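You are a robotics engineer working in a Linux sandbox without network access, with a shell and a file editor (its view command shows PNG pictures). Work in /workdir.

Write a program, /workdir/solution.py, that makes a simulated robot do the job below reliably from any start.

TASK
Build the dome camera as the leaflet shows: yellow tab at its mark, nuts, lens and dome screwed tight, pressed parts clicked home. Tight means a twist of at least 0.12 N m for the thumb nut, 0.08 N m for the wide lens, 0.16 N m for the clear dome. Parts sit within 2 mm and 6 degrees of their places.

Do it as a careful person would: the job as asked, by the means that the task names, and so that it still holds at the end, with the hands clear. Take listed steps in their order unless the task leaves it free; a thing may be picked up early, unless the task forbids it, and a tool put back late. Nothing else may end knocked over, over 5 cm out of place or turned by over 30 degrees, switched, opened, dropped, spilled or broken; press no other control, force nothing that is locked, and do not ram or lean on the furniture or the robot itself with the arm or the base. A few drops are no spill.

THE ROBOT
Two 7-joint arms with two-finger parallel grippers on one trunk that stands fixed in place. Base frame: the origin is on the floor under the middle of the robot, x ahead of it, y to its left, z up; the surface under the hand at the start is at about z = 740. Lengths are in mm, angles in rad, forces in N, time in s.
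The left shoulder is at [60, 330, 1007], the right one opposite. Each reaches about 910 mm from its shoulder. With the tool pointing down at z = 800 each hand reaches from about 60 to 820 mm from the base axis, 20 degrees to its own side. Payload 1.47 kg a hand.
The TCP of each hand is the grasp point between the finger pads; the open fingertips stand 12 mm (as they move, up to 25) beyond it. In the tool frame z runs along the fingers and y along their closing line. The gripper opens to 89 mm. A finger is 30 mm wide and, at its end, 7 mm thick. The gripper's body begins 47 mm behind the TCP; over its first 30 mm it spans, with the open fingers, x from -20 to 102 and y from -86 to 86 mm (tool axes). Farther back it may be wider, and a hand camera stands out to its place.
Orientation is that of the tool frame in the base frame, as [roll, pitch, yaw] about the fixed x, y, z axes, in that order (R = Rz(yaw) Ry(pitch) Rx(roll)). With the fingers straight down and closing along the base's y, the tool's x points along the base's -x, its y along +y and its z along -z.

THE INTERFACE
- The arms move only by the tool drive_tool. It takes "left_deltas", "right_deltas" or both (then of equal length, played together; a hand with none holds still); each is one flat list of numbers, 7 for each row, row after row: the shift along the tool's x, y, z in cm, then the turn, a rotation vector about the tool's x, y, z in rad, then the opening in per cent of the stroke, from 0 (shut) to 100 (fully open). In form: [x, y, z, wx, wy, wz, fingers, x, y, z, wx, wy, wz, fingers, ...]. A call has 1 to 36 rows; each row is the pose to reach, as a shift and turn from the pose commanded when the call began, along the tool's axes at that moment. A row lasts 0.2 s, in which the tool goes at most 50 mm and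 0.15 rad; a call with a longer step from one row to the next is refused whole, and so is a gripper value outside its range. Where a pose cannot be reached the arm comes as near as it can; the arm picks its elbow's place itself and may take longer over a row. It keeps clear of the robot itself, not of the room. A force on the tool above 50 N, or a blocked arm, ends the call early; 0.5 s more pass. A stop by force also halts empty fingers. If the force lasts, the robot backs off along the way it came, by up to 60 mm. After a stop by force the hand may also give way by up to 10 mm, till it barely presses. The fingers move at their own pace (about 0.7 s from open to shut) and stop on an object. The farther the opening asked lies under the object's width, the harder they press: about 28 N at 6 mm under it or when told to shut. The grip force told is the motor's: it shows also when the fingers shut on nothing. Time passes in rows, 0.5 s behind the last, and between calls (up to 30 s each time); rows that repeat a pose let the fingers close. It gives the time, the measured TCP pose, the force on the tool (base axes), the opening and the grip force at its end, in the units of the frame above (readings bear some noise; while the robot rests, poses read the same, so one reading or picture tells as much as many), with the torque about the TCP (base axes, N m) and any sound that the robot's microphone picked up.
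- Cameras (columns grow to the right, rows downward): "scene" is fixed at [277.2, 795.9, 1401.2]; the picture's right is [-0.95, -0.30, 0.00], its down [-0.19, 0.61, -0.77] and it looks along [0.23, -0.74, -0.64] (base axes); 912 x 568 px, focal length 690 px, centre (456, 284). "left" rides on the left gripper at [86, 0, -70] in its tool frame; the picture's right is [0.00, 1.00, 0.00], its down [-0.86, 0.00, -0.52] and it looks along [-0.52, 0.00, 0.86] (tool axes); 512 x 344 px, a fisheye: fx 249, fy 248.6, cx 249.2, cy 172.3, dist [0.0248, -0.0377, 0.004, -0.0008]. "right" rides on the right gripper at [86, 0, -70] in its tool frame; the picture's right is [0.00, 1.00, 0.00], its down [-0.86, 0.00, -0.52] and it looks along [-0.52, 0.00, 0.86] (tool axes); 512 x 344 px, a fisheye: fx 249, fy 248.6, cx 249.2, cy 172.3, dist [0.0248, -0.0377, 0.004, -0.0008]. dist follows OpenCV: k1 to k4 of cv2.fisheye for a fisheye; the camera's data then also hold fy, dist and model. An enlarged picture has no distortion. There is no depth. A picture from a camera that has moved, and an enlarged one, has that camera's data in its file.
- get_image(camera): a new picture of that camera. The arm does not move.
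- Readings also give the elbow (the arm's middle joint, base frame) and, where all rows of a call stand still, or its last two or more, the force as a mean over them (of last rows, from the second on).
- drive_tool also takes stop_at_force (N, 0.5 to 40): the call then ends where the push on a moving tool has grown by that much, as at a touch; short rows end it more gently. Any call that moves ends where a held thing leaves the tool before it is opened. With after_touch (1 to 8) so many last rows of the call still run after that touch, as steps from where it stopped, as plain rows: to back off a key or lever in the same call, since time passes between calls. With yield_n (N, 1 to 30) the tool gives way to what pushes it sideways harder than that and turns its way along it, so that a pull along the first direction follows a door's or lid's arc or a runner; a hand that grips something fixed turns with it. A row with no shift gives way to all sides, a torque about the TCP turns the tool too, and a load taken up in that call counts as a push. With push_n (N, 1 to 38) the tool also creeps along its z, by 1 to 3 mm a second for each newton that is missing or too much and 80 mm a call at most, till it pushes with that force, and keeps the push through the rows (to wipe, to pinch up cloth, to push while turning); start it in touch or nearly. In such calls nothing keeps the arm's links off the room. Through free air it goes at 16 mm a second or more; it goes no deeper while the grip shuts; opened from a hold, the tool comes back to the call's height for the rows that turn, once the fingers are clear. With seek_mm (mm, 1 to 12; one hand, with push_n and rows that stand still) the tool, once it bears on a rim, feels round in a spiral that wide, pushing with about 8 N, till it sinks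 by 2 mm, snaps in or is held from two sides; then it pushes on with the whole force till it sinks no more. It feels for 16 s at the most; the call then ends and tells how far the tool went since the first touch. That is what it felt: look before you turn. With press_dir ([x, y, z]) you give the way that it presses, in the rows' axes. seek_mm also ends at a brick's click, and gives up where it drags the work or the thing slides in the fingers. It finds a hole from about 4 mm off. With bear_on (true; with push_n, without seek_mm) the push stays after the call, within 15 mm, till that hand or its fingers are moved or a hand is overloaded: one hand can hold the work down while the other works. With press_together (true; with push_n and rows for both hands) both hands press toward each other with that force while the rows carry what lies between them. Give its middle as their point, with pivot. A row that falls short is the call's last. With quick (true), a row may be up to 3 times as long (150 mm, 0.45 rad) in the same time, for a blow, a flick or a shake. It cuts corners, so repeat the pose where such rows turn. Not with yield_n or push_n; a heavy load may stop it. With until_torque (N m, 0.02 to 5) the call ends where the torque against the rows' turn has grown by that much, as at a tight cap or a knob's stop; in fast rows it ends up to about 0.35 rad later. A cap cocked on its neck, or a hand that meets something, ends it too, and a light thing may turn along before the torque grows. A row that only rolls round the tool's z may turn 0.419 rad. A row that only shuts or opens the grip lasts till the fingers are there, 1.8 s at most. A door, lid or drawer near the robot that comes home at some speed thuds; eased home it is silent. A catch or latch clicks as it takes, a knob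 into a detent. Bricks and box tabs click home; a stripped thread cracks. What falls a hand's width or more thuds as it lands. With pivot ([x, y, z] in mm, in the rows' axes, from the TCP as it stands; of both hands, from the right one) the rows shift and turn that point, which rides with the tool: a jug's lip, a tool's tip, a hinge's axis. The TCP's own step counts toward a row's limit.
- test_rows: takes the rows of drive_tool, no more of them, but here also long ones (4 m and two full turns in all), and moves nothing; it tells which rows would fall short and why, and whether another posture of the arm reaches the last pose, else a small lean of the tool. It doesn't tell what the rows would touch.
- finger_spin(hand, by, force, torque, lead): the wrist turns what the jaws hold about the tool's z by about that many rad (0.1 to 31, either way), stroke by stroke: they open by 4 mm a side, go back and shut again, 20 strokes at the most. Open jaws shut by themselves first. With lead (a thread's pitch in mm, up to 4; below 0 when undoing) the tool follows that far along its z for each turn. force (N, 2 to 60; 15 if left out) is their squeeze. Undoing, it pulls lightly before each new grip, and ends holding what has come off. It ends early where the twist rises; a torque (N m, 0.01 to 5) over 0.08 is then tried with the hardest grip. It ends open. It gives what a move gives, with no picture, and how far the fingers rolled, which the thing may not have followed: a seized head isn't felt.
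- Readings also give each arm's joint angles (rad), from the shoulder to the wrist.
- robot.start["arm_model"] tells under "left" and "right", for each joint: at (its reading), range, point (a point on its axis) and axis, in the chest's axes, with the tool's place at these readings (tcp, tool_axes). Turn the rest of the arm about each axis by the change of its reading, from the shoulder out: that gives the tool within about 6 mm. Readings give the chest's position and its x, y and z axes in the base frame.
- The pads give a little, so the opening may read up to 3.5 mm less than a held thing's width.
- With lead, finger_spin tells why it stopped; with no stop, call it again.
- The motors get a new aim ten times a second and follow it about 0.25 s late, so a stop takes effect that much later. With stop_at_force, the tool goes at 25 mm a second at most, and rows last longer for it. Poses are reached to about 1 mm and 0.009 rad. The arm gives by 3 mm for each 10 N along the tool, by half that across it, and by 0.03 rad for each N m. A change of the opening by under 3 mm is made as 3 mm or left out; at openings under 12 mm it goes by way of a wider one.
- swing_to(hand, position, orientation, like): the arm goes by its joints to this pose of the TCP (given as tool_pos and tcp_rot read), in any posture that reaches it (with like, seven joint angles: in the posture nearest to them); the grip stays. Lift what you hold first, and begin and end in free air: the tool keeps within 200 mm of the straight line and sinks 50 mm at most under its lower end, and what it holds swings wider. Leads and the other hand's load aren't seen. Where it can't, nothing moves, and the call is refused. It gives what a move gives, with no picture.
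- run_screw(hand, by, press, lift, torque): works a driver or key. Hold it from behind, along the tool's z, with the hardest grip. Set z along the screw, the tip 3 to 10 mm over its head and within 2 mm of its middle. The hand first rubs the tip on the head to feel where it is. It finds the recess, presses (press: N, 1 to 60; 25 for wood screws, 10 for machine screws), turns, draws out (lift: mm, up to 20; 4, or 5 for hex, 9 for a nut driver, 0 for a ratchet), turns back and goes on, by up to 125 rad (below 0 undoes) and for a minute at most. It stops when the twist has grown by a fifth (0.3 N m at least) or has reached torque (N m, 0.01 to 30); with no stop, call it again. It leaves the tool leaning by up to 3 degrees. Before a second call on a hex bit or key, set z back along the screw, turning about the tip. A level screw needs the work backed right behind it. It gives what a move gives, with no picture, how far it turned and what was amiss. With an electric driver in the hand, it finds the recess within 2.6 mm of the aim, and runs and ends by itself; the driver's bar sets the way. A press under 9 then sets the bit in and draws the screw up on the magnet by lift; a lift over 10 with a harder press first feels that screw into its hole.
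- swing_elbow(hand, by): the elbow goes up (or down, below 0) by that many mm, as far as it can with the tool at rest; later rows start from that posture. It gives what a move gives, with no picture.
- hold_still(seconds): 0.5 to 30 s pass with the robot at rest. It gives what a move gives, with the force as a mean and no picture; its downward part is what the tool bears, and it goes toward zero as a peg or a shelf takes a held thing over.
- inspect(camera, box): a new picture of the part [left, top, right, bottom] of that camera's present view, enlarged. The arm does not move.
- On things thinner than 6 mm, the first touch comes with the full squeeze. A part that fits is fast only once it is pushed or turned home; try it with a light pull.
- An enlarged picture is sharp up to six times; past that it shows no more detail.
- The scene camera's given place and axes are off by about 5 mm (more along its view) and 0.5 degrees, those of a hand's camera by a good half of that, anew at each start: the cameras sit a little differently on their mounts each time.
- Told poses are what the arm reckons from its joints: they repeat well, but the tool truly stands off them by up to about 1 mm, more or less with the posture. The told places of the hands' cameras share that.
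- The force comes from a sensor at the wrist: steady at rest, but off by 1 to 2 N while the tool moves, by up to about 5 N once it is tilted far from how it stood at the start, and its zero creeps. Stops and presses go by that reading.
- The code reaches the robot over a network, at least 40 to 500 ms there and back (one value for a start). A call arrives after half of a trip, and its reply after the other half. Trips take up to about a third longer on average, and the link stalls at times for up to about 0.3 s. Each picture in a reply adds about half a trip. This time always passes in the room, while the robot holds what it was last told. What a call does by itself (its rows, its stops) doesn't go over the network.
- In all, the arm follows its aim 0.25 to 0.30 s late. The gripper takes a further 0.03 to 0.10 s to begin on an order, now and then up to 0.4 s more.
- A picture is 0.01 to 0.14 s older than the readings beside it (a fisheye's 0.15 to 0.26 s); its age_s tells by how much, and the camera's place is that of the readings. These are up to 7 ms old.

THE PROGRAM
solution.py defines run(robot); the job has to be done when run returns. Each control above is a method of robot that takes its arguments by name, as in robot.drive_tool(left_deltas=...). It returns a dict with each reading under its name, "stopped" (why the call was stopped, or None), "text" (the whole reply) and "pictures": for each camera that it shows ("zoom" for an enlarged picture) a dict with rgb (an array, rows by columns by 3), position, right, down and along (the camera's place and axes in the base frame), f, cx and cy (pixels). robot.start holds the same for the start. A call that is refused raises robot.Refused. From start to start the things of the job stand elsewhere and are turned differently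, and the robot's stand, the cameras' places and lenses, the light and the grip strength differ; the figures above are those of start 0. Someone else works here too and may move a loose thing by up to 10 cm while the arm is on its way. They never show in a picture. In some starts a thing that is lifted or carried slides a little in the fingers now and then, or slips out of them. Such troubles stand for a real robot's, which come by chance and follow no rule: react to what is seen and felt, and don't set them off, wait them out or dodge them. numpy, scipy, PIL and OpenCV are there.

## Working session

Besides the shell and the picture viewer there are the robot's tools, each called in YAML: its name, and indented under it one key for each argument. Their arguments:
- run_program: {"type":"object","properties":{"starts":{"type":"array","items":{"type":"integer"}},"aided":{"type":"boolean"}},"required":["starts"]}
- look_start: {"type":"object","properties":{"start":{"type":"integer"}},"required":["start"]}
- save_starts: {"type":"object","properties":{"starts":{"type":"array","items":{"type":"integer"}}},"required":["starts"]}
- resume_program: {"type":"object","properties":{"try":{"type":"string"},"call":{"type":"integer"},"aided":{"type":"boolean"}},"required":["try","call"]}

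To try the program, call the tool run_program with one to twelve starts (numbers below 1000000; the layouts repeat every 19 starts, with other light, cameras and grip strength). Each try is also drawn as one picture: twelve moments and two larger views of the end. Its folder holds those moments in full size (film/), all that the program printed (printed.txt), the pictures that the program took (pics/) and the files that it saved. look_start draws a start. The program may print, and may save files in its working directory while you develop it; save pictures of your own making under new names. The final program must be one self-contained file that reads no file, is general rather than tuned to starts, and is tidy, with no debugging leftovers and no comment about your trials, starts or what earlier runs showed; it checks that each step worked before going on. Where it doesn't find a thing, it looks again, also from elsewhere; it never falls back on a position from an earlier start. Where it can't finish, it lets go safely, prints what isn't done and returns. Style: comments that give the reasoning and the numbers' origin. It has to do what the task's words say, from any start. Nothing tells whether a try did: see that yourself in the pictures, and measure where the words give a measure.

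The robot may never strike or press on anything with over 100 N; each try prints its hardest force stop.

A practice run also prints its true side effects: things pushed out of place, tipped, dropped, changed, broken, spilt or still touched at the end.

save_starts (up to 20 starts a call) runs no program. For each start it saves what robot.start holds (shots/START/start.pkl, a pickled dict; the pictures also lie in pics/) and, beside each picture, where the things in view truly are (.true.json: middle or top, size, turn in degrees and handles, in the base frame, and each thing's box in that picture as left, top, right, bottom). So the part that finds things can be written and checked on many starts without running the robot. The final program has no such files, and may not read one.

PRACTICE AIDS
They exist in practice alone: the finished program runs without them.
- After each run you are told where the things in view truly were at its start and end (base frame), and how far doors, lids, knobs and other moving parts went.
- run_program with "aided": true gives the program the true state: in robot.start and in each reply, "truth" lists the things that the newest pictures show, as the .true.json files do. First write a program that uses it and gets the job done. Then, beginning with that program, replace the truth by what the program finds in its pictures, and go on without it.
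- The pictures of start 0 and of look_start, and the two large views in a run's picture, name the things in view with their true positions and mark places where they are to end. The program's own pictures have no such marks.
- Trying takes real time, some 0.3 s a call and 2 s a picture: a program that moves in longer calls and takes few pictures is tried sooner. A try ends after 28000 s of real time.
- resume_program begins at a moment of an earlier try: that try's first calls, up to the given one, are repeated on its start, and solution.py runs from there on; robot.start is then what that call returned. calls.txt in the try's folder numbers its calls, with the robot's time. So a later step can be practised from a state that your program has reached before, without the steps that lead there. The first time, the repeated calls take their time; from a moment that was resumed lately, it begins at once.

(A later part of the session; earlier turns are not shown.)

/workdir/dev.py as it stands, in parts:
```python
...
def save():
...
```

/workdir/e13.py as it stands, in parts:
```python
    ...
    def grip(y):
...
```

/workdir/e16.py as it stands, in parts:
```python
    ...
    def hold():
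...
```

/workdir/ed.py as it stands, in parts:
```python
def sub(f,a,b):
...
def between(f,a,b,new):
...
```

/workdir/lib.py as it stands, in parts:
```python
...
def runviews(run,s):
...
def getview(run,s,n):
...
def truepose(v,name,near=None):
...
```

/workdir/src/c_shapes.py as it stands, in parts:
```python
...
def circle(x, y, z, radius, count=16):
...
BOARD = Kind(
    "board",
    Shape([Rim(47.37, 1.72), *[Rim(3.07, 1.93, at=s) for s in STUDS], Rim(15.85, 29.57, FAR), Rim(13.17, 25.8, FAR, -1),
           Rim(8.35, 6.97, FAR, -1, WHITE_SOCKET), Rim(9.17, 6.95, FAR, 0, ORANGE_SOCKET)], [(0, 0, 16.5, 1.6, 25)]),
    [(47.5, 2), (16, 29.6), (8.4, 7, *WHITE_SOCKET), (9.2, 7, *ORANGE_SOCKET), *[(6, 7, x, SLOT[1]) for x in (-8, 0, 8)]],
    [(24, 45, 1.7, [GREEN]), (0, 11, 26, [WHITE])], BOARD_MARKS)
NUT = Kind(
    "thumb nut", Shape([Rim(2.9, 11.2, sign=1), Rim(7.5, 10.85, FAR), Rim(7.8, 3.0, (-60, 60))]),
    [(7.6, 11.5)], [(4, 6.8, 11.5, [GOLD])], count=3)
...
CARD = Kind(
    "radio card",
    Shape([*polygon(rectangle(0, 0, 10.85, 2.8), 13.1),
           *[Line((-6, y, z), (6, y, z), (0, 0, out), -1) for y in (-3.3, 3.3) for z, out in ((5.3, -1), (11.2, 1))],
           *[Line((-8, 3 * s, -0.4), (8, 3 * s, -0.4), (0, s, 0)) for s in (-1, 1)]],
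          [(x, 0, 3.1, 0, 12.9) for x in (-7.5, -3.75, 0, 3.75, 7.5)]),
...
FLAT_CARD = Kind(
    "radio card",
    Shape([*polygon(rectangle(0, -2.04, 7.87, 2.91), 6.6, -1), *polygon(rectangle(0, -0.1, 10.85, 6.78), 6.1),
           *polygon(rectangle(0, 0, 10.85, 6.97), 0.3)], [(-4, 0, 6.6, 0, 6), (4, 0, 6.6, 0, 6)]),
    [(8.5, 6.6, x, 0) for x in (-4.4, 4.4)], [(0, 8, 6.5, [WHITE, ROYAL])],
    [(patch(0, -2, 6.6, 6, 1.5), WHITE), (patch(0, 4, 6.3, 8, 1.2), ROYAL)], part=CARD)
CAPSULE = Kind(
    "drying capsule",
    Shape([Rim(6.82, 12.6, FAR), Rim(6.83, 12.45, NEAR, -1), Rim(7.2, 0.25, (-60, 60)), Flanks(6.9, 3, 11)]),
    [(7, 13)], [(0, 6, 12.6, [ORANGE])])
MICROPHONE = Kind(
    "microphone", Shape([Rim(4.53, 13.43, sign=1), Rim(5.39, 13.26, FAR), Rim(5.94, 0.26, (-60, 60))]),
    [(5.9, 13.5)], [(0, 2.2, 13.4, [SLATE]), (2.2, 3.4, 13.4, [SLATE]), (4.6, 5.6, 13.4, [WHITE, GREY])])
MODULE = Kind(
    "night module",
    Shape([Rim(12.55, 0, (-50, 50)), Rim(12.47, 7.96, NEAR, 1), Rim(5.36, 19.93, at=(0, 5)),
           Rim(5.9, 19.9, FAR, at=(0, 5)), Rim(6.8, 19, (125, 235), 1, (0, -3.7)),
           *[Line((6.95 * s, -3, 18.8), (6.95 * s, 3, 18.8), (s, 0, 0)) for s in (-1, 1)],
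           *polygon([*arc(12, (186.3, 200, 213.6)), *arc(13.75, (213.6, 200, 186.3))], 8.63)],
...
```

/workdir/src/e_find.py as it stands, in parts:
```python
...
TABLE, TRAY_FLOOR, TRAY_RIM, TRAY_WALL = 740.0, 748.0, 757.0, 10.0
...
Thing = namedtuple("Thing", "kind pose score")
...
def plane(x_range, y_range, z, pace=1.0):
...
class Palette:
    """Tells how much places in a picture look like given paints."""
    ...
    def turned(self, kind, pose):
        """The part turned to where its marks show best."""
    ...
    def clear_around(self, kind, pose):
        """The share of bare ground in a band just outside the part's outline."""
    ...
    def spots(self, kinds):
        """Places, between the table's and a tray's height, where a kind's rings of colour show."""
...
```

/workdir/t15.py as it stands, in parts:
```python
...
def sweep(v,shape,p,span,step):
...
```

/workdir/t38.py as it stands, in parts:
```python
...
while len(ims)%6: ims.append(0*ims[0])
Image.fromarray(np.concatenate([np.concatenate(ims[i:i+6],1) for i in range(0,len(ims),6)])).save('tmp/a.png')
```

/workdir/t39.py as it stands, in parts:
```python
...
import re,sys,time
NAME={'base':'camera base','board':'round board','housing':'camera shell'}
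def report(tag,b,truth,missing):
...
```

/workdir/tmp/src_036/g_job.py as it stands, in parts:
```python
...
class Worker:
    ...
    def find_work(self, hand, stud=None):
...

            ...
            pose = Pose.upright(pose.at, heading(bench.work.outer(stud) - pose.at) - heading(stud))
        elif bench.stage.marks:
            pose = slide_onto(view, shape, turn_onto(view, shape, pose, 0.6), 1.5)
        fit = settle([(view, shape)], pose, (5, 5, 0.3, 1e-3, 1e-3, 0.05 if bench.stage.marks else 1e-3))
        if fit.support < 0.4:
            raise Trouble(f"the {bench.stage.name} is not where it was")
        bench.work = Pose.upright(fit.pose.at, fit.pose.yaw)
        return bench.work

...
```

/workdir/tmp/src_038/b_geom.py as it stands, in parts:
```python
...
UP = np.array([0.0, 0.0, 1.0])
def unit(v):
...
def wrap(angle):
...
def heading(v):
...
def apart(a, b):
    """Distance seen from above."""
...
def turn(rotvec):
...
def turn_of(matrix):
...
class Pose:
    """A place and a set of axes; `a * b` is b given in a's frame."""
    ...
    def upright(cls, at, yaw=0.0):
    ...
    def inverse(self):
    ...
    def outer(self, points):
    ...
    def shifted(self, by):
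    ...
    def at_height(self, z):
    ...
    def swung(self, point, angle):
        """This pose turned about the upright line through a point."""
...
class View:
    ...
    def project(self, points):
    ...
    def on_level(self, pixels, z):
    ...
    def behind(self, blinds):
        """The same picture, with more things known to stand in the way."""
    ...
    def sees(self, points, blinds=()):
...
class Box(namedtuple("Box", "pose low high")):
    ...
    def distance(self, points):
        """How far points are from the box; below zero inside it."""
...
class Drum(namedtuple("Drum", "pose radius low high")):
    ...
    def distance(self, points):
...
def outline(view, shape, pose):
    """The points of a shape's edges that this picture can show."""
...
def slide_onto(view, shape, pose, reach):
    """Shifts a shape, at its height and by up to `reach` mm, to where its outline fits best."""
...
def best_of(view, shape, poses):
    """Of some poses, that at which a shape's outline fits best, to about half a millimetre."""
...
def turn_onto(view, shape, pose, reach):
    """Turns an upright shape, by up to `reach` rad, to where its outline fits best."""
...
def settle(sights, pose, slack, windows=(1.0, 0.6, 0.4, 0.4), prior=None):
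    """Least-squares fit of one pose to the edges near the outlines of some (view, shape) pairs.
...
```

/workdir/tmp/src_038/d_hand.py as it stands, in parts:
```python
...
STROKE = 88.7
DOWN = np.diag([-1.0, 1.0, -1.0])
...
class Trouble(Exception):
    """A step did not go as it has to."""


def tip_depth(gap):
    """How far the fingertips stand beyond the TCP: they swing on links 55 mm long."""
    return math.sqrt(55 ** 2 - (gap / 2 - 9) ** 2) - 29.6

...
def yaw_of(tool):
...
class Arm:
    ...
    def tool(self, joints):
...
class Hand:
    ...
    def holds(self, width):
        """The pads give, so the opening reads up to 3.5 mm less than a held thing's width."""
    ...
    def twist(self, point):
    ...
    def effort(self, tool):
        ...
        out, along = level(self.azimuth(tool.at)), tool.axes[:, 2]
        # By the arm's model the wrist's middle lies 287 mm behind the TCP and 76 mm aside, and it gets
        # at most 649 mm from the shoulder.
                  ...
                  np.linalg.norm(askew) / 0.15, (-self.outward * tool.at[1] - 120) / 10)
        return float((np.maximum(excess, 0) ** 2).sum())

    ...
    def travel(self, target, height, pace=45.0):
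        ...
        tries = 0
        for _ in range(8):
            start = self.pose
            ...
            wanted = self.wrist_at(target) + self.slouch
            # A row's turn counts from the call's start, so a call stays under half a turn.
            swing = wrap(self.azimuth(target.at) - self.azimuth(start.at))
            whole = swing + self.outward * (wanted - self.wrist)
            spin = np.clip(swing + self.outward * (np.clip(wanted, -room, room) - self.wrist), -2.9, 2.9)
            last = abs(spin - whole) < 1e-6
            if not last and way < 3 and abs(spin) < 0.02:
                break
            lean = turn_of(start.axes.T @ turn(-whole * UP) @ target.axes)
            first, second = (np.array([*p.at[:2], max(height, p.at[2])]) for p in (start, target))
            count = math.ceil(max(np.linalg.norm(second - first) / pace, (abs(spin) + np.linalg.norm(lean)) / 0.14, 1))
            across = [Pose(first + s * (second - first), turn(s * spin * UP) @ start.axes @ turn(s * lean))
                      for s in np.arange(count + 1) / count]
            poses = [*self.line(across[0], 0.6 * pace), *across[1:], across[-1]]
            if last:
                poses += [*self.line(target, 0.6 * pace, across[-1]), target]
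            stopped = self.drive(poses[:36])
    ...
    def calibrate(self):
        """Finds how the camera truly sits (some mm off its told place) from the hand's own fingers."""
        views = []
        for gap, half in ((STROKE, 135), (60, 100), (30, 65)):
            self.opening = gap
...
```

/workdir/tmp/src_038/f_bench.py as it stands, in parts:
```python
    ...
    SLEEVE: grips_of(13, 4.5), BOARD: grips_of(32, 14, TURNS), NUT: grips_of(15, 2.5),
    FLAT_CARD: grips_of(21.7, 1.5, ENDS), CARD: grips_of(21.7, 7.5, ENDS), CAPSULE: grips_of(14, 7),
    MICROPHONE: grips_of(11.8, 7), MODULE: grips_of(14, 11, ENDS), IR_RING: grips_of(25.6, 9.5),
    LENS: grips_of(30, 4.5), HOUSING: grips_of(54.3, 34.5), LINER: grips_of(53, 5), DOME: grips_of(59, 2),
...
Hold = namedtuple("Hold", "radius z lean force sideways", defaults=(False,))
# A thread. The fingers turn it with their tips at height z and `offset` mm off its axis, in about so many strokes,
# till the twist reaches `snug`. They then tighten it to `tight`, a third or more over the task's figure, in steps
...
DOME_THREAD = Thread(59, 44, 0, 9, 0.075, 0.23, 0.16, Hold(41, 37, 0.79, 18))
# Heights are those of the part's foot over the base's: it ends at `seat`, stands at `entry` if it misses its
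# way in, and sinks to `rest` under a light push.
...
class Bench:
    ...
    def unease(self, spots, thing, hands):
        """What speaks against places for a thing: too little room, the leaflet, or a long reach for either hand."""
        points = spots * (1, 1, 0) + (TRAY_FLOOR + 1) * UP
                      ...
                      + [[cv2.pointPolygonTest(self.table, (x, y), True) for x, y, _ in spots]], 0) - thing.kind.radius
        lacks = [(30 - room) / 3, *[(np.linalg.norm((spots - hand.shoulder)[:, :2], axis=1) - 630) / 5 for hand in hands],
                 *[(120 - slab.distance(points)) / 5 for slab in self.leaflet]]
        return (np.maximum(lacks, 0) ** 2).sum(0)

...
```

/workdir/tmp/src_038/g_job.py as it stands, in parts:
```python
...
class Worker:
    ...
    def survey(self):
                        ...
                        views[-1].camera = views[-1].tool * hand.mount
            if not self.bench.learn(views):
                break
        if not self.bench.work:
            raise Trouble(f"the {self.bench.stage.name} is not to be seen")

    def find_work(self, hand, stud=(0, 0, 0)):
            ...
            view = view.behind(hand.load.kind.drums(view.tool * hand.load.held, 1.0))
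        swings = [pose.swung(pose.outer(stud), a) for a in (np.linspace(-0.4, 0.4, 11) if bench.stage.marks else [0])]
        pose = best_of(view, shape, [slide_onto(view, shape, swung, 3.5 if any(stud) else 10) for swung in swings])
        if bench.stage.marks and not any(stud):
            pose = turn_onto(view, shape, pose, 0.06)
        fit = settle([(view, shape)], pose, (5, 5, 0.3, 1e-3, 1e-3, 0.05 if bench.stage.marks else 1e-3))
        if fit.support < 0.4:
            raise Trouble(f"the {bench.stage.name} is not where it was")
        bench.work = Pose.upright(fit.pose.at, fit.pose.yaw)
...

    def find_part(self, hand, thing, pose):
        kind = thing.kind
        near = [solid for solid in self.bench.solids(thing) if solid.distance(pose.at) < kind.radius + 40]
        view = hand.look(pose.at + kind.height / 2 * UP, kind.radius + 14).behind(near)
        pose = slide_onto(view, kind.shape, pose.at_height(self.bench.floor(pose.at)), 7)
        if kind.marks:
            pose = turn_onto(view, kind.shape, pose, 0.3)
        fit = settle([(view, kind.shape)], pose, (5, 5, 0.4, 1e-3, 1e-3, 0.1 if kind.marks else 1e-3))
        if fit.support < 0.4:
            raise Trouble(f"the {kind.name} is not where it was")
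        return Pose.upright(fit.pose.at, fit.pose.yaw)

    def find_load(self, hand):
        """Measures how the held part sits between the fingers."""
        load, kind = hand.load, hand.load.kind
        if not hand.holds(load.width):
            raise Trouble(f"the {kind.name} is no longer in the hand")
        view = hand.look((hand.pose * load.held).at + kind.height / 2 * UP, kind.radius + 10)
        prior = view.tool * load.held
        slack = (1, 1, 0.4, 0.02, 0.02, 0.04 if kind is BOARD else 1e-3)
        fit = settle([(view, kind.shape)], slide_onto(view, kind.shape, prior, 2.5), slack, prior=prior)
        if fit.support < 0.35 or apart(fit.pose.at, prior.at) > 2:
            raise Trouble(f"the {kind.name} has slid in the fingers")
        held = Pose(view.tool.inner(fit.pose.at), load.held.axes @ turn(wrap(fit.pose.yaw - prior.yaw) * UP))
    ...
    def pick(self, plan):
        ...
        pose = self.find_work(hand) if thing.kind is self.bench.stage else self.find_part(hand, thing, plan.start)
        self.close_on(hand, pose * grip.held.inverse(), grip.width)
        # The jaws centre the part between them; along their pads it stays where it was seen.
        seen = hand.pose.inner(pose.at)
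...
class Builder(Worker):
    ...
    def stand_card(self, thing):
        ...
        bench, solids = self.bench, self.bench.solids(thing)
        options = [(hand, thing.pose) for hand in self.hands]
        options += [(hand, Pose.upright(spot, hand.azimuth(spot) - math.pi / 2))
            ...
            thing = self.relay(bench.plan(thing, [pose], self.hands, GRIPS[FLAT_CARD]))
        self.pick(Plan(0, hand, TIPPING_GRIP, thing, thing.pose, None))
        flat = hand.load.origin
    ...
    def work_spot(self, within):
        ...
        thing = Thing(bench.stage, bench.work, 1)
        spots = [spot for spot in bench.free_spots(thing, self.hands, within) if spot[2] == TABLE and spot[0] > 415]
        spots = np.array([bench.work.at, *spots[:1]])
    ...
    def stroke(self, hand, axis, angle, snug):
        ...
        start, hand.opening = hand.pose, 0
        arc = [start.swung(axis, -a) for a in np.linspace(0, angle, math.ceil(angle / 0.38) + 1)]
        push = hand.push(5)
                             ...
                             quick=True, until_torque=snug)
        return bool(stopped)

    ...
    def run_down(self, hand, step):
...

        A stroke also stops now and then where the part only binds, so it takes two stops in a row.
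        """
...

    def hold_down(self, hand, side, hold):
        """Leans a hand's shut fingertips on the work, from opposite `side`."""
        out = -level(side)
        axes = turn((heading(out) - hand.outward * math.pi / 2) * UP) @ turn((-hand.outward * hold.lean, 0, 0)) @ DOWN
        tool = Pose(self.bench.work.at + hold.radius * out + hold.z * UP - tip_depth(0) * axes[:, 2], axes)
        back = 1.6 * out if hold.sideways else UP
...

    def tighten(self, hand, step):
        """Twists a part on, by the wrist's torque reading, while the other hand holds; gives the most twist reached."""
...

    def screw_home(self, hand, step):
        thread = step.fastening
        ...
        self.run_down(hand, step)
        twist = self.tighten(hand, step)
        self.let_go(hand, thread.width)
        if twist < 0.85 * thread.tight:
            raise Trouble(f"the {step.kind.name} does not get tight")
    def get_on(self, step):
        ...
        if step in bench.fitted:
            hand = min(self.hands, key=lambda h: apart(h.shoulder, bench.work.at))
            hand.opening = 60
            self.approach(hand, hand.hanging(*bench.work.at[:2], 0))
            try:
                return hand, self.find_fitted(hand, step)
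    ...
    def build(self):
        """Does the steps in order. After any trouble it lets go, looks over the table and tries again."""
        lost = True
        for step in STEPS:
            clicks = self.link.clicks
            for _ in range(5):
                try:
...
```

```bash
cd /workdir && cat > p2.py <<'E'
from ed import *
# ---- effort / travel
between('d_hand.py',"        # By the arm's model the wrist's middle lies 287","        return float((np.maximum(excess, 0) ** 2).sum())",'''        # By the arm's model the wrist's middle lies 247 mm behind the TCP and 76 mm aside, and it stays
        # between 134 and 649 mm from the shoulder.
        wrist = tool.at - 247 * along - 76 * unit(out - (out @ along) * along) - self.shoulder
        # A lean is easiest outward, but at about 30 degrees it lines the hand up with the forearm, where it locks.
        askew = along[:2] - max(0.0, along @ out) * out[:2]
        excess = ((np.linalg.norm(wrist) - 600) / 5, (175 - wrist @ out) / 6, (abs(self.wrist_at(tool)) - 2.5) / 0.07,
                  np.linalg.norm(askew) / 0.15, (along @ out - 0.45) / 0.04, (-self.outward * tool.at[1] - 120) / 10)
''')
between('d_hand.py',"            # A row's turn counts from the call's start","            poses = [*self.line(across[0]",'''            swing = wrap(self.azimuth(target.at) - self.azimuth(start.at))
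            whole = swing + self.outward * (wanted - self.wrist)
            spin = swing + self.outward * (np.clip(wanted, -room, room) - self.wrist)
            # A row's turn counts from the call's start, so a call goes only as far as half a turn takes it.
            share = 2.9 / max(2.9, abs(spin))
            last = share == 1 and abs(spin - whole) < 1e-6
            if not last and way < 3 and abs(spin) < 0.02:
                break
            lean = turn_of(start.axes.T @ turn(-whole * UP) @ target.axes)
            first, second = (np.array([*p.at[:2], max(height, p.at[2])]) for p in (start, target))
            rows = max(np.linalg.norm(second - first) / pace, (abs(spin) + np.linalg.norm(lean)) / 0.14, 1)
            across = [Pose(first + s * (second - first), turn(s * spin * UP) @ start.axes @ turn(s * lean))
                      for s in np.linspace(0, share, math.ceil(share * rows) + 1)]
''')
sub('d_hand.py','''    """A step did not go as it has to."""
''','''    """A step did not go as it has to."""


class ChangeOfPlan(Trouble):
    """A step has to begin anew, but where all things stand is still known."""
''')
# ---- grips, threads
sub('f_bench.py','''    FLAT_CARD: grips_of(21.7, 1.5, ENDS), CARD: grips_of(21.7, 7.5, ENDS), CAPSULE: grips_of(14, 7),
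    MICROPHONE: grips_of(11.8, 7), MODULE''','''    FLAT_CARD: grips_of(21.7, 1.5, ENDS) + grips_of(13.9, 1.5, (0, math.pi)), CARD: grips_of(21.7, 7.5, ENDS),
    CAPSULE: grips_of(14, 7), MICROPHONE: grips_of(11.8, 7), MODULE''')
between('f_bench.py','# A thread. The fingers turn it','# Heights are those of','''# A thread. The fingers turn it with their tips at height z and `offset` mm off its axis, by about `length` rad,
# till the twist reaches `snug`. They then tighten it to `tight`, a third or more over the task's figure, in steps
# of up to `pace` rad.
Thread = namedtuple("Thread", "width z offset length snug tight pace hold")
NUT_THREAD = Thread(15, 23.6, 9, 35, 0.06, 0.16, 0.35, Hold(29.5, 25.5, 0.52, 12))
# The lens would turn the infrared ring along, so that one is held, by the edge of its flange.
LENS_THREAD = Thread(30, 59, 0, 15, 0.05, 0.125, 0.3, Hold(22.4, 46.9, 0.79, 16, True))
DOME_THREAD = Thread(59, 44, 0, 16, 0.075, 0.23, 0.1, Hold(41, 37, 0.79, 18))
''')
between('f_bench.py','        lacks = [(30 - room) / 3','        return (np.maximum(lacks','''        reaches = np.array([np.linalg.norm((spots - hand.shoulder)[:, :2], axis=1) for hand in hands])
        # A hand that leans in to hold the work cannot fold its arm any closer than 500 mm.
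        nearest = 500 if thing.kind is self.stage else 0
        lacks = [(30 - room) / 3, *(reaches - 630) / 5, *(nearest - reaches) / 5,
                 *[(120 - slab.distance(points)) / 5 for slab in self.leaflet]]
''')
sub('f_bench.py','''too little room, the leaflet, or a long reach for either hand.''','''too little room, the leaflet, or a bad reach for either hand.''')
sub('g_job.py','''        spots = [spot for spot in bench.free_spots(thing, self.hands, within) if spot[2] == TABLE and spot[0] > 415]''','''        spots = [spot for spot in bench.free_spots(thing, self.hands, within) if spot[2] == TABLE]''')
# ---- survey / find
sub('g_job.py','''        if not self.bench.work:
            raise Trouble(f"the {self.bench.stage.name} is not to be seen")
''','''        if not bench.work:
            raise Trouble(f"the {bench.stage.name} is not to be seen")
        hand = self.visit_work()
        if bench.stage.marks:
            bench.work = self.find_part(hand, Thing(bench.stage, bench.work, 1), bench.work)

    def visit_work(self):
        """Brings the nearer hand over the work."""
        hand = min(self.hands, key=lambda h: apart(h.shoulder, self.bench.work.at))
        hand.opening = STROKE
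        self.approach(hand, hand.hanging(*self.bench.work.at[:2], 0))
        return hand
''')
sub('g_job.py','''        views = []
        for places in SURVEY''','''        bench, views = self.bench, []
        for places in SURVEY''')
sub('g_job.py',"            if not self.bench.learn(views):","            if not bench.learn(views):")
sub('g_job.py','''        hand = self.visit_work()
        if bench.stage.marks:
            bench.work = self.find_part(hand, Thing(bench.stage, bench.work, 1), bench.work)
''','''        if bench.stage.marks:
            bench.work = self.find_part(self.visit_work(), Thing(bench.stage, bench.work, 1), bench.work)
''')
sub('g_job.py','''            hand = min(self.hands, key=lambda h: apart(h.shoulder, bench.work.at))
            hand.opening = 60
            self.approach(hand, hand.hanging(*bench.work.at[:2], 0))
            try:''','''            hand = self.visit_work()
            try:''')
sub('g_job.py','''        swings = [pose.swung(pose.outer(stud), a) for a in (np.linspace(-0.4, 0.4, 11) if bench.stage.marks else [0])]
        pose = best_of(view, shape, [slide_onto(view, shape, swung, 3.5 if any(stud) else 10) for swung in swings])
''','''        if bench.stage.marks:
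            guesses = [pose.swung(pose.outer(stud), angle) for angle in np.linspace(-0.4, 0.4, 11)]
        else:
            # The housing stands up to 3 mm high till it has clicked.
            guesses = [pose.shifted(z * UP) for z in range(4)]
        pose = best_of(view, shape, [slide_onto(view, shape, guess, 3.5 if any(stud) else 10) for guess in guesses])
''')
between('g_job.py','    def find_part(self, hand, thing, pose):','''        if fit.support < 0.4:
            raise Trouble(f"the {kind.name} is not where''','''    def find_part(self, hand, thing, pose):
        """Measures a part from close by. From afar glare may have belied its turn, so it is tried all ways round."""
        bench, kind = self.bench, thing.kind
        shape = bench.work_shape() if kind is bench.stage else kind.shape
        near = [solid for solid in bench.solids(thing) if solid.distance(pose.at) < kind.radius + 40]
        view = hand.look(pose.at + kind.height / 2 * UP, kind.radius + 14).behind(near)

        def fit_from(guess):
            guess = slide_onto(view, shape, guess, 7)
            guess = turn_onto(view, shape, guess, 0.3) if kind.marks else guess
            return settle([(view, shape)], guess, (5, 5, 0.4, 1e-3, 1e-3, 0.1 if kind.marks else 1e-3))

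        pose = pose.at_height(bench.floor(pose.at))
        fit = fit_from(pose)
        # The card on its edge is alike from both sides.
        if kind.marks and kind is not CARD:
            palette = Palette(view)
            guesses = [palette.turned(kind, fit.pose), *(pose.swung(pose.at, angle) for angle in TURNS[6::6])]
            fits = [fit, *map(fit_from, guesses)]
            # Two of the three studs fit at a wrong turn too, so the colours count as well as the outline.
            merits = 0.5 * palette.merits(kind, [f.pose for f in fits]) + [f.support + 0.05 * (f is fit) for f in fits]
            fit = fits[merits.argmax()]
''')
sub('g_job.py','''        self.close_on(hand, pose * grip.held.inverse(), grip.width)
        # The jaws centre''','''        if abs(wrap(pose.yaw - plan.start.yaw)) > 0.45 and thing.kind is not self.bench.stage:
            self.bench.forget(thing)
            self.bench.loose.append(thing._replace(pose=pose))
            raise ChangeOfPlan(f"the {thing.kind.name} is turned another way than it seemed")
        self.close_on(hand, pose * grip.held.inverse(), grip.width)
        # The jaws centre''')
between('g_job.py','''        options = [(hand, thing.pose) for hand in self.hands]''','''        self.pick(Plan(0, hand, TIPPING''','''        options = [(hand, Pose.upright(spot, hand.azimuth(spot) - math.pi / 2))
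                   for spot in bench.free_spots(thing, self.hands)[::10] for hand in self.hands]
        hand, pose = min(options, key=lambda o: bench.costs(o[0], TIPPING_GRIP, [o[1], o[1] * TIPPED], solids).sum())
        thing = self.relay(bench.plan(thing, [pose], self.hands, GRIPS[FLAT_CARD]))
''')
# ---- screwing
between('g_job.py','        arc = [start.swung(axis','        return bool(stopped)','''        sweep = [start.swung(axis, -a) for a in np.linspace(0, angle, math.ceil(angle / 0.38) + 1)]
        push = hand.push(5)
        stopped = hand.drive([start, *(p.shifted(push) for p in sweep), sweep[-1].shifted(0.2 * push)],
                             quick=True, until_torque=snug)
''')
between('g_job.py','        A stroke also stops now and then','    def hold_down','''        A stroke also stops now and then where the part only binds, so it takes two stops in a row near the
        thread's end, and four before that.
        """
        thread, stops, share = step.fastening, 0, 0.0
        while share < 1.3 and stops < (2 if share > 0.85 else 4):
            self.wind_back(hand, step, thread.offset, SWING)
            yaw = yaw_of(hand.pose)
            stopped = self.stroke(hand, self.screw_axis(hand, step).at, 2 * SWING, thread.snug)
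            share += abs(wrap(yaw - yaw_of(hand.pose))) / thread.length
            if not hand.holds(thread.width):
                raise Trouble(f"the {step.kind.name} is no longer between the fingers")
            if stopped and step.kind is NUT:
                self.find_work(hand, step.seat)
            stops = stops + 1 if stopped else 0

''')
sub('g_job.py','''        axes = turn((heading(out) - hand.outward * math.pi / 2) * UP) @ turn((-hand.outward * hold.lean, 0, 0)) @ DOWN
''','''        # The camera goes to the side that takes the last joint toward the middle of its range.
        way_round = 1 if wrap(side - hand.azimuth(self.bench.work.at)) > 0 else -1
        axes = turn((heading(out) - way_round * math.pi / 2) * UP) @ turn((-way_round * hold.lean, 0, 0)) @ DOWN
''')
between('g_job.py','    def tighten(self, hand, step):','    def screw_home','''    def twist_on(self, hand, axis, thread, zero, most):
        """Turns shut jaws by up to 0.7 rad, till the twist is that of a tight part; gives the most that it was.

        The pads ride over a seated nut's ten corners, and the twist peaks for only 0.2 rad at each. So the steps
        get shorter as the most twist so far comes near the goal.
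        """
        left, peak = 0.7, 0.0
        while left > 0.04 and peak < thread.tight:
            angle = min(left, max(0.06, thread.pace * (1 - max(most, peak) / thread.tight)))
            if hand.drive([hand.pose.swung(axis, -share * angle) for share in (0.33, 0.67, 1, 1, 1)]):
                raise Trouble("the hands are in each other's way")
            left, peak = left - angle, max(peak, hand.twist(axis) - zero)
        return peak

    def tighten(self, hand, step):
        """Twists a part on, by the wrist's torque reading, while the other hand holds; tells if it got tight.

        The reading is good to 0.02 N m, so the goal has to be reached in two grips, or nearly reached in four.
        """
        thread, helper, axis = step.fastening, self.other(hand), self.screw_axis(hand, step)
        peaks, tight = [], False
        while not tight and len(peaks) < 12 + thread.length:
            # To keep clear of the other hand, this one stands 9 mm back and swings only 0.35 rad to either side.
            self.wind_back(hand, step, 9, 0.35)
            zero = hand.twist(axis.at)
            hand.set_gap(0)
            if not peaks:
                self.hold_down(helper, axis.yaw, thread.hold)
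            peaks.append(self.twist_on(hand, axis.at, thread, zero, max(peaks[-3:], default=0.0)))
            shares = np.array(peaks) / thread.tight
            tight = (shares >= 1).sum() >= 2 or (shares >= 0.85).sum() >= 4
        hand.set_gap(thread.width + SPARE)
        helper.go(helper.pose * Pose((0, 0, -80)), 12)
        return tight

''')
sub('g_job.py','''        twist = self.tighten(hand, step)
        self.let_go(hand, thread.width)
        if twist < 0.85 * thread.tight:''','''        tight = self.tighten(hand, step)
        self.let_go(hand, thread.width)
        if not tight:''')
sub('g_job.py',"            for _ in range(5):","            for _ in range(8):")
sub('g_job.py','''                    lost = True
                    self.withdraw()''','''                    lost = not isinstance(trouble, ChangeOfPlan)
                    self.withdraw()''')
E
python3 p2.py; cat tmp/o0.txt tmp/o1.txt | sort | cut -c1-200
```

```text
033 20 [] card -0 (0.75); board 0 (0.66); module 4 (0.48); base -1 (1.00)
033 21 [] card -0 (0.80); module -1 (0.71); board -1 (0.72); base 0 (1.00)
033 22 [] card -0 (0.69); module 1 (0.68); board 0 (0.74); base -0 (1.00)
033 29 [] card -1 (0.74); module 1 (0.68); board 0 (0.60); base -0 (1.00)
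033 30 [] card 0 (0.69); module -0 (0.71); board 0 (0.75); base 0 (1.00)
033 31 [] card 0 (0.74); module 2 (0.49); round board OFF 5; base -1 (1.00)
033 32 [] card -0 (0.85); board -0 (0.70); module 2 (0.67); base 0 (1.00)
033 33 [] card -0 (0.76); board -0 (0.70); module -0 (0.55); base -0 (1.00)
033 34 [] card 0 (0.72); module 2 (0.70); board -0 (0.72); base -0 (1.00)
033 35 [] card 0 (0.79); board 0 (0.62); module 2 (0.48); base 0 (1.00)
033 36 [] card -0 (0.70); board -0 (0.66); module 2 (0.58); base 0 (1.00)
033 37 [] card 0 (0.81); board -0 (0.77); module 2 (0.53); base 0 (1.00)
036 39 @0 f0 [] card -1 (0.78); board 0 (0.68); module 5 (0.53); base -0 (1.00)
036 39 @1056 f10 [] base 0 (1.00)
036 39 @1147 f10 [] base -1 (1.00)
036 39 @518 f7 [] card -1 (0.82); module 4 (0.54); base 1 (1.00)
036 39 @656 f8 [] module 3 (0.53); base 0 (1.00)
036 39 @749 f8 [] module 2 (0.52); base 2 (1.00)
036 39 @848 f8 [] module 2 (0.54); base -0 (1.00)
036 39 @910 f8 [] module 4 (0.53); base -0 (1.00)
036 40 @0 f0 [] card 0 (0.74); module -1 (0.70); board -0 (0.71); base 0 (1.00)
036 40 @214 f5 [] card 0 (0.74); module -0 (0.70); base -0 (1.00)
036 40 @459 f6 [] card -0 (0.73); module -1 (0.71); base -1 (1.00)
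036 40 @551 f6 [] card 1 (0.73); module -0 (0.71); base -1 (1.00)
036 40 @638 f6 [] card 0 (0.73); module -1 (0.72); base -0 (1.00)
036 41 @0 f0 [] card -0 (0.68); module 1 (0.70); board 0 (0.72); base -1 (1.00)
036 41 @1046 f12 ['base with its board'] 
036 41 @1046 f12 ['base with its board'] 
036 41 @1137 f12 ['base with its board'] 
036 41 @1137 f12 ['base with its board'] 
036 41 @1237 f12 ['base with its board'] 
036 41 @1237 f12 ['base with its board'] 
036 41 @1334 f12 ['base with its board'] 
036 41 @1334 f12 ['base with its board'] 
036 41 @786 f12 ['base with its board'] 
036 41 @786 f12 ['base with its board'] 
036 41 @868 f12 ['base with its board'] 
036 41 @868 f12 ['base with its board'] 
036 41 @951 f12 ['base with its board'] 
036 41 @951 f12 ['base with its board'] 
036 42 @0 f0 [] card -0 (0.66); board -1 (0.64); module -3 (0.34); base 0 (1.00)
036 42 @611 f7 [] module 2 (0.40); card -0 (0.67); base 0 (1.00)
036 43 @0 f0 [] card -1 (0.76); module 1 (0.69); board -0 (0.66); base -1 (1.00)
036 43 @0 f0 [] card -1 (0.76); module 3 (0.72); board -0 (0.70); base -0 (1.00)
036 43 @1094 f16 [] 
036 43 @1216 f17 [] 
036 43 @144 f2 [] card -1 (0.77); board -0 (0.66); module 1 (0.71); base -1 (1.00)
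036 43 @747 f10 [] module 1 (0.63); base 1 (1.00)
036 43 @927 f13 [] base 1 (1.00)
036 44 @0 f0 [] board 1 (0.69); card 0 (0.67); module 3 (0.40); base -0 (1.00)
036 44 @178 f2 ['spacer sleeve'] card -0 (0.71); board 0 (0.68); module 3 (0.36); base -0 (1.00)
036 44 @260 f2 [] card 1 (0.69); board 0 (0.68); module 2 (0.40); spacer sleeve OFF 90; base -0 (1.00)
036 44 @60 f0 ['spacer sleeve'] card 1 (0.69); board 0 (0.67); module 3 (0.37); base -0 (1.00)
036 45 @1254 f13 [] base -0 (1.00)
036 45 @1441 f14 [] base 1 (1.00)
036 45 @221 f5 [] module -0 (0.70); card -1 (0.63); base 0 (1.00)
036 45 @922 f7 [] card -1 (0.78); module -1 (0.67); base 0 (1.00)
036 46 @492 f7 [] card 0 (0.78); module 1 (0.55); base -0 (1.00)
```

```bash
cd /workdir && cat tmp/o0.txt tmp/o1.txt | sort | grep -v "^033\|^036 39\|^036 4[0-4]" | cut -c1-200; grep -n "TROUBLE\|LEARN" runs/036_start41/trace.txt | cut -c1-150 | head -8; pgrep -fa t39
```

```text
036 45 @0 f0 [] module -1 (0.66); board -1 (0.71); radio card OFF 5; base -0 (1.00)
036 45 @1042 f9 [] module -1 (0.69); base 1 (1.00)
036 45 @1254 f13 [] base -0 (1.00)
036 45 @1340 f13 [] base 0 (1.00)
036 45 @1441 f14 [] base 1 (1.00)
036 45 @221 f5 [] module -0 (0.70); card -1 (0.63); base 0 (1.00)
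036 45 @741 f7 [] card 0 (0.76); module 0 (0.63); base -0 (1.00)
036 45 @922 f7 [] card -1 (0.78); module -1 (0.67); base 0 (1.00)
036 46 @0 f0 [] card -0 (0.77); board -1 (0.71); module 2 (0.58); base -0 (1.00)
036 46 @492 f7 [] card 0 (0.78); module 1 (0.55); base -0 (1.00)
036 46 @570 f7 [] card -0 (0.77); module 2 (0.55); base -0 (1.00)
036 46 @645 f7 [] card -0 (0.77); module 1 (0.57); base 0 (1.00)
038 47 @0 f0 [] card 0 (0.72); board 0 (0.70); thumb nut OFF 5; microphone OFF 7; spacer sleeve OFF 4; module 3 (0.56); base 0 (1.00)
038 47 @1152 f12 [] card 1 (0.71); base 2 (1.00)
038 47 @1275 f14 [] card 1 (0.71)
038 47 @337 f5 [] card 1 (0.70); module 3 (0.54); base 1 (1.00)
038 47 @704 f7 [] card 0 (0.71); module 4 (0.55); base -0 (1.00)
038 47 @760 f7 [] card 0 (0.66); module 3 (0.54); base -0 (1.00)
038 47 @809 f7 [] card 1 (0.71); module 3 (0.55); base -0 (1.00)
038 48 @0 f0 [] card -0 (0.74); board 0 (0.68); module 1 (0.64); base 0 (1.00)
038 48 @1043 f13 [] base 3 (1.00)
038 48 @1102 f13 [] base 2 (1.00)
038 48 @982 f13 [] base 0 (1.00)
038 49 @0 f0 [] card 0 (0.74); board 0 (0.77); light seal OFF 6; module 2 (0.73); spacer sleeve OFF 5; base 0 (1.00)
038 49 @1130 f13 [] base -1 (1.00)
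038 49 @181 f3 [] card 0 (0.76); module 1 (0.73); board 0 (0.68); base -0 (1.00)
038 49 @242 f3 [] card 0 (0.74); module 1 (0.73); board -0 (0.76); base 0 (1.00)
038 49 @82 f1 [] card 0 (0.73); module 0 (0.73); board 0 (0.75); base 0 (1.00)
038 50 @0 f0 [] card -0 (0.74); module -0 (0.37); board -1 (0.38); base 1 (1.00)
038 50 @186 f3 [] card -0 (0.74); module 4 (0.34); board -0 (0.40); base -0 (1.00)
038 50 @963 f14 [] base -3 (1.00)
038 50 @97 f1 [] card -0 (0.74); module 1 (0.36); board -1 (0.39); base 1 (1.00)
038 51 @0 f0 [] board -0 (0.70); card -0 (0.61); module 16 (0.33); base 0 (1.00)
038 51 @816 f13 [] base -0 (1.00)
038 51 @876 f13 [] base 0 (1.00)
038 51 @935 f13 [] base 0 (1.00)
038 52 @934 f15 [] 
038 53 @368 f6 [] card -0 (0.70); module 4 (0.68); base -1 (1.00)
038 54 @0 f0 [] card 0 (0.79); board 0 (0.76); module 3 (0.53); base -0 (1.00)
038 54 @1054 f7 [] card 0 (0.79); module 2 (0.55); base 126 (1.00)
038 54 @1332 f7 [] card 0 (0.79); module 2 (0.52); base 129 (1.00)
038 54 @560 f5 [] card -0 (0.79); module 3 (0.53); base 128 (1.00)
038 54 @781 f6 [] card -0 (0.79); module 2 (0.52); base 129 (1.00)
038 54 @930 f7 [] card -0 (0.80); module 2 (0.53); base 129 (1.00)
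39:  53   73.5   LEARN 12 missing [] work (array([577.33, -61.09, 740.08]), 0.31) leaflet [(np.float64(819.0), -0.1)] trays 2
1152: 783 1316.6     TROUBLE find_work the base with its board is not where it was
1186: 826 1391.0   LEARN 12 missing ['base with its board'] work None leaflet [(np.float64(819.0), -0.1)] trays 2
1217: 867 1472.4   LEARN 24 missing ['base with its board'] work None leaflet [(np.float64(819.0), -0.1)] trays 2
1219: 867 1472.4   TROUBLE survey the base with its board is not to be seen
1250: 907 1555.5   LEARN 12 missing ['base with its board'] work None leaflet [(np.float64(819.0), -0.1)] trays 2
1283: 950 1633.7   LEARN 24 missing ['base with its board'] work None leaflet [(np.float64(819.0), -0.1)] trays 2
1285: 950 1633.7   TROUBLE survey the base with its board is not to be seen
```

```bash
cd /workdir && python3 tr.py 036 41 760 783 | cut -c1-170 | tail -22; cat > t40.py <<'E'
from lib import *
ims=[]
def crop(run,s,n0,n1,name,R,z,k=2):
    for n in runviews(run,s):
        if not n0<n<=n1 or not k: continue
        v=getview(run,s,n); p=truepose(v,name)
        if p is None or v.sees(p.outer(circle(0,0,2,0.7*R))).mean()<0.6: continue
        k-=1
        g=plane((-R,R),(-R,R),z,R/150); px=v.project(p.outer(g)).astype(np.float32)
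        im=cv2.remap(v.rgb,px,None,cv2.INTER_LINEAR)[:300,:300].copy(); cv2.putText(im,'%d %d'%(s,n),(3,14),0,0.5,(255,255,0)); ims.append(im)
crop('036',41,786,826,'camera base',80,15,3)
crop('038',51,0,55,'night module',25,8,3)
crop('038',50,0,55,'night module',25,8,2)
crop('038',50,0,55,'round board',70,8,2)
crop('036',42,0,55,'night module',25,8,2)
while len(ims)%6: ims.append(0*ims[0])
Image.fromarray(np.concatenate([np.concatenate(ims[i:i+6],1) for i in range(0,len(ims),6)])).save('tmp/a.png')
E
python3 t40.py
```

```text
768 1298.3 . R 3 [548.4 -47.8 837.1] y1.46 l0.00 w2.40 s0.19 g34.0/0 [0. 0.4 -0.3]
768 1298.3 STANDING_PROUD right infrared ring@[0 0 45]
769 1299.9 . R 5 [551.7 -14. 837.2] y1.46 l0.00 w2.45 s0.19 g34.0/0 [-0.1 0.4 -0.2]
770 1299.9 FIT deck view 770 [547.71 -47.87 739.32] yaw 69.6 lean 0.000 sup 0.62 n 239 moved [-0.1 0.32 -0.34] 1.0 true-fit [-0.71 0.87 0.68] yaw -1.6
771 1299.9 FIT infrared ring view 771 [548.46 -47.64 783.19] yaw 69.6 lean 0.004 sup 0.53 n 260 moved [0.64 0.55 -1.47] 1.0 true-fit [-0.46 0.64 2.81] yaw 61.4
771 1299.9 = standing_proud -1.126
771 1299.9 PRESS_HOME right infrared ring@[0 0 45]
772 1302.6 . R 6 [548. -47.7 837.9] y1.21 l0.00 w2.62 s0.16 g28.0/0 [0.1 0.5 -0.2]
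773 1304.2 . R 5 [548. -48.1 822.7] y1.21 l0.01 w2.62 s0.17 g28.0/0 [-0.1 0.4 0.] stop_=4
774 1306.1 . R 8 [547.9 -47.6 819.] y1.21 l0.00 w2.63 s0.17 g28.0/0 [-0.1 0.2 0.6] stop_=4 STOP row 6: force
775 1307.3 . R 3 [547.5 -47.7 818.9] y1.21 l0.00 w2.63 s0.17 g28.0/0 [0. 0.1 4.1]
776 1308.5 . R 3 [547.6 -47.6 818.7] y1.21 l0.01 w2.63 s0.17 g28.0/0 [-0.5 0. 8.4]
777 1309.7 . R 3 [547.6 -47.5 818.5] y1.21 l0.01 w2.63 s0.17 g28.4/2 [-0.7 -0.3 12.6]
778 1310.9 . R 3 [547.5 -47.6 818.6] y1.21 l0.01 w2.63 s0.17 g28.8/2 [-1.2 -0.6 17.1]
779 1312.6 . R 3 [547.2 -47.8 817.7] y1.21 l0.02 w2.63 s0.18 g26.0/4 [-0.9 -0.4 20.] heard: snap
780 1313.8 . R 3 [547.1 -48.5 818.2] y1.21 l0.00 w2.63 s0.17 g25.6/3 [0.1 -0.4 -1.5]
781 1315.0 . R 3 [548. -47. 838.6] y1.21 l0.00 w2.62 s0.16 g25.6/3 [0.1 0.5 -2.9]
781 1315.0 STANDING_PROUD right infrared ring@[0 0 45]
782 1316.6 . R 5 [560.3 -14.8 837.6] y1.22 l0.00 w2.65 s0.16 g25.6/3 [0.1 0.5 -2.6]
783 1316.6 FIT deck view 783 [545.95 -44.37 740.06] yaw 69.3 lean 0.000 sup 0.20 n 229 moved [-1.76 3.5 0.74] -0.2 true-fit [13.05 31.37 17.94] yaw -1.3
783 1316.6 TROUBLE find_work the deck is not where it was
783 1316.6 WITHDRAW
```

View /workdir/tmp/a.png

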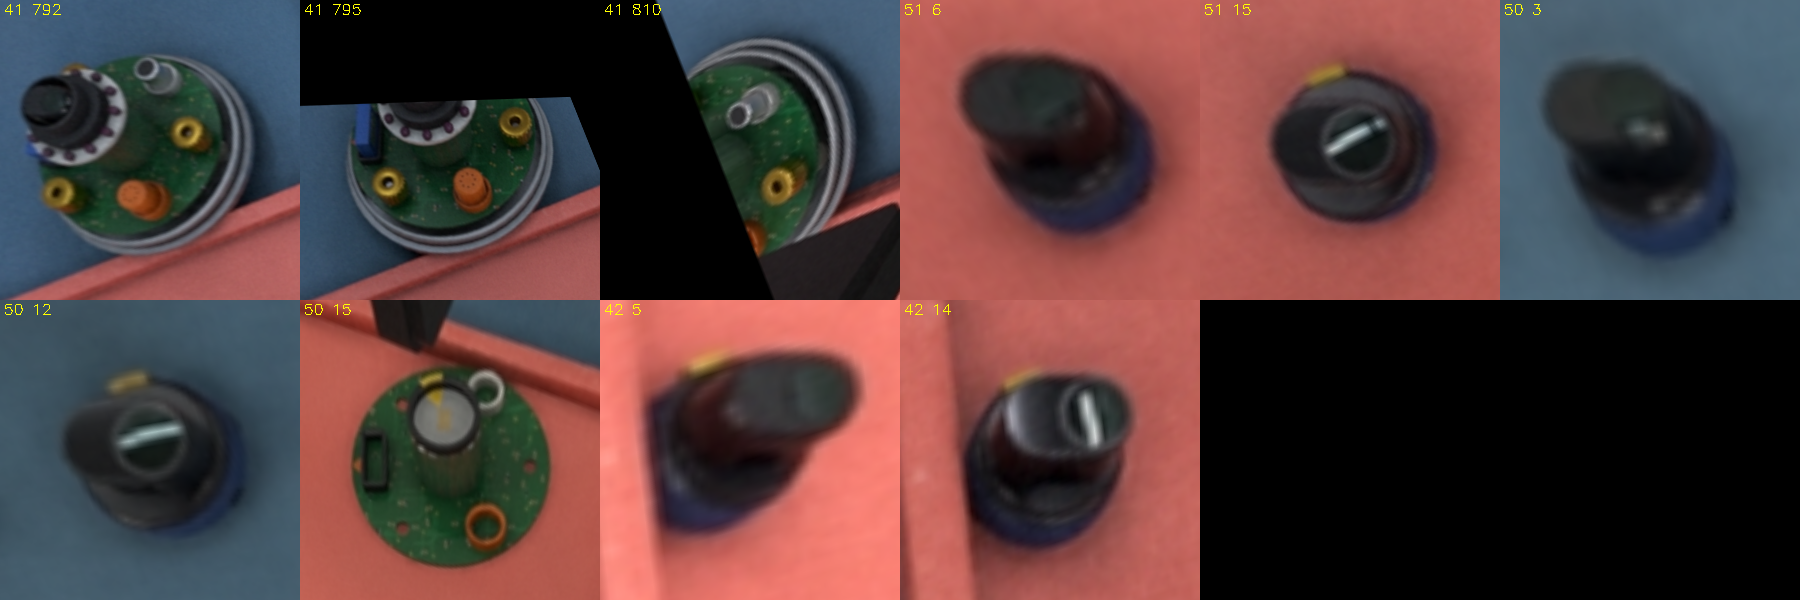

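```bash
cd /workdir && cat > t41.py <<'E'
from lib import *
def parts(run,s,n,kind,name):
    v=getview(run,s,n); p=truepose(v,name); P=Palette(v)
    for k,spot,score in P.spots([kind]):
        if apart(spot,p.at)>12: continue
        top=kind.zones[0][2]*UP; pose=Pose(v.on_level(v.project(spot+top),p.at[2]+top[2])-top); e0=pose.at-p.at
        for _ in range(2):
            pose=P.turned(kind,pose); pose=slide_onto(v,kind.shape,pose,1.5+0.15*kind.radius)
        fit=settle([(v,kind.shape)],pose,(3,3,0.3,1e-3,1e-3,0.1),(1.5,0.8))
        print(s,n,'spot err',e0,'fit err',fit.pose.at-p.at,'%.0f'%math.degrees(wrap(fit.pose.yaw-p.yaw)),'colours %.2f merit %.2f (true %.2f) clear %.2f sup %.2f'%(score,P.merits(kind,[fit.pose])[0],P.merits(kind,[p])[0],P.clear_around(kind,fit.pose),fit.support))
for r,s,n in (('038',51,6),('038',51,15),('038',50,3),('038',50,12),('036',42,5),('036',42,14)): parts(r,s,n,MODULE,'night module')
parts('038',50,15,BOARD,'round board')
E
python3 t41.py
```

```text
51 6 spot err [ 0.32 -1.45  0.  ] fit err [ 1.72 -2.35  0.26] 5 colours 0.70 merit 0.04 (true 0.02) clear 0.96 sup 0.70
51 15 spot err [0.04 0.72 0.  ] fit err [-0.61 -1.79 -0.22] -16 colours 0.87 merit 0.14 (true 0.78) clear 0.92 sup 0.57
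50 3 spot err [5.69 4.95 0.  ] fit err [-0.09  1.72  0.12] 7 colours 0.70 merit 0.02 (true 0.01) clear 0.99 sup 0.78
50 12 spot err [0.15 1.31 0.  ] fit err [-0.96 -0.83 -0.06] 0 colours 0.77 merit 0.16 (true 0.07) clear 0.96 sup 0.77
42 5 spot err [-6.2  -1.37  0.  ] fit err [-2.81  3.1  -0.03] -0 colours 0.52 merit 0.40 (true 0.04) clear 0.98 sup 0.59
42 14 spot err [-1.82 -2.28  0.  ] fit err [-1.47 -0.   -0.22] 3 colours 0.68 merit 0.27 (true 0.30) clear 0.96 sup 0.61
50 15 spot err [-4.16 -0.27  0.  ] fit err [-2.91 -0.78  0.89] 1 colours 0.46 merit 0.62 (true 0.41) clear 0.92 sup 0.81
```

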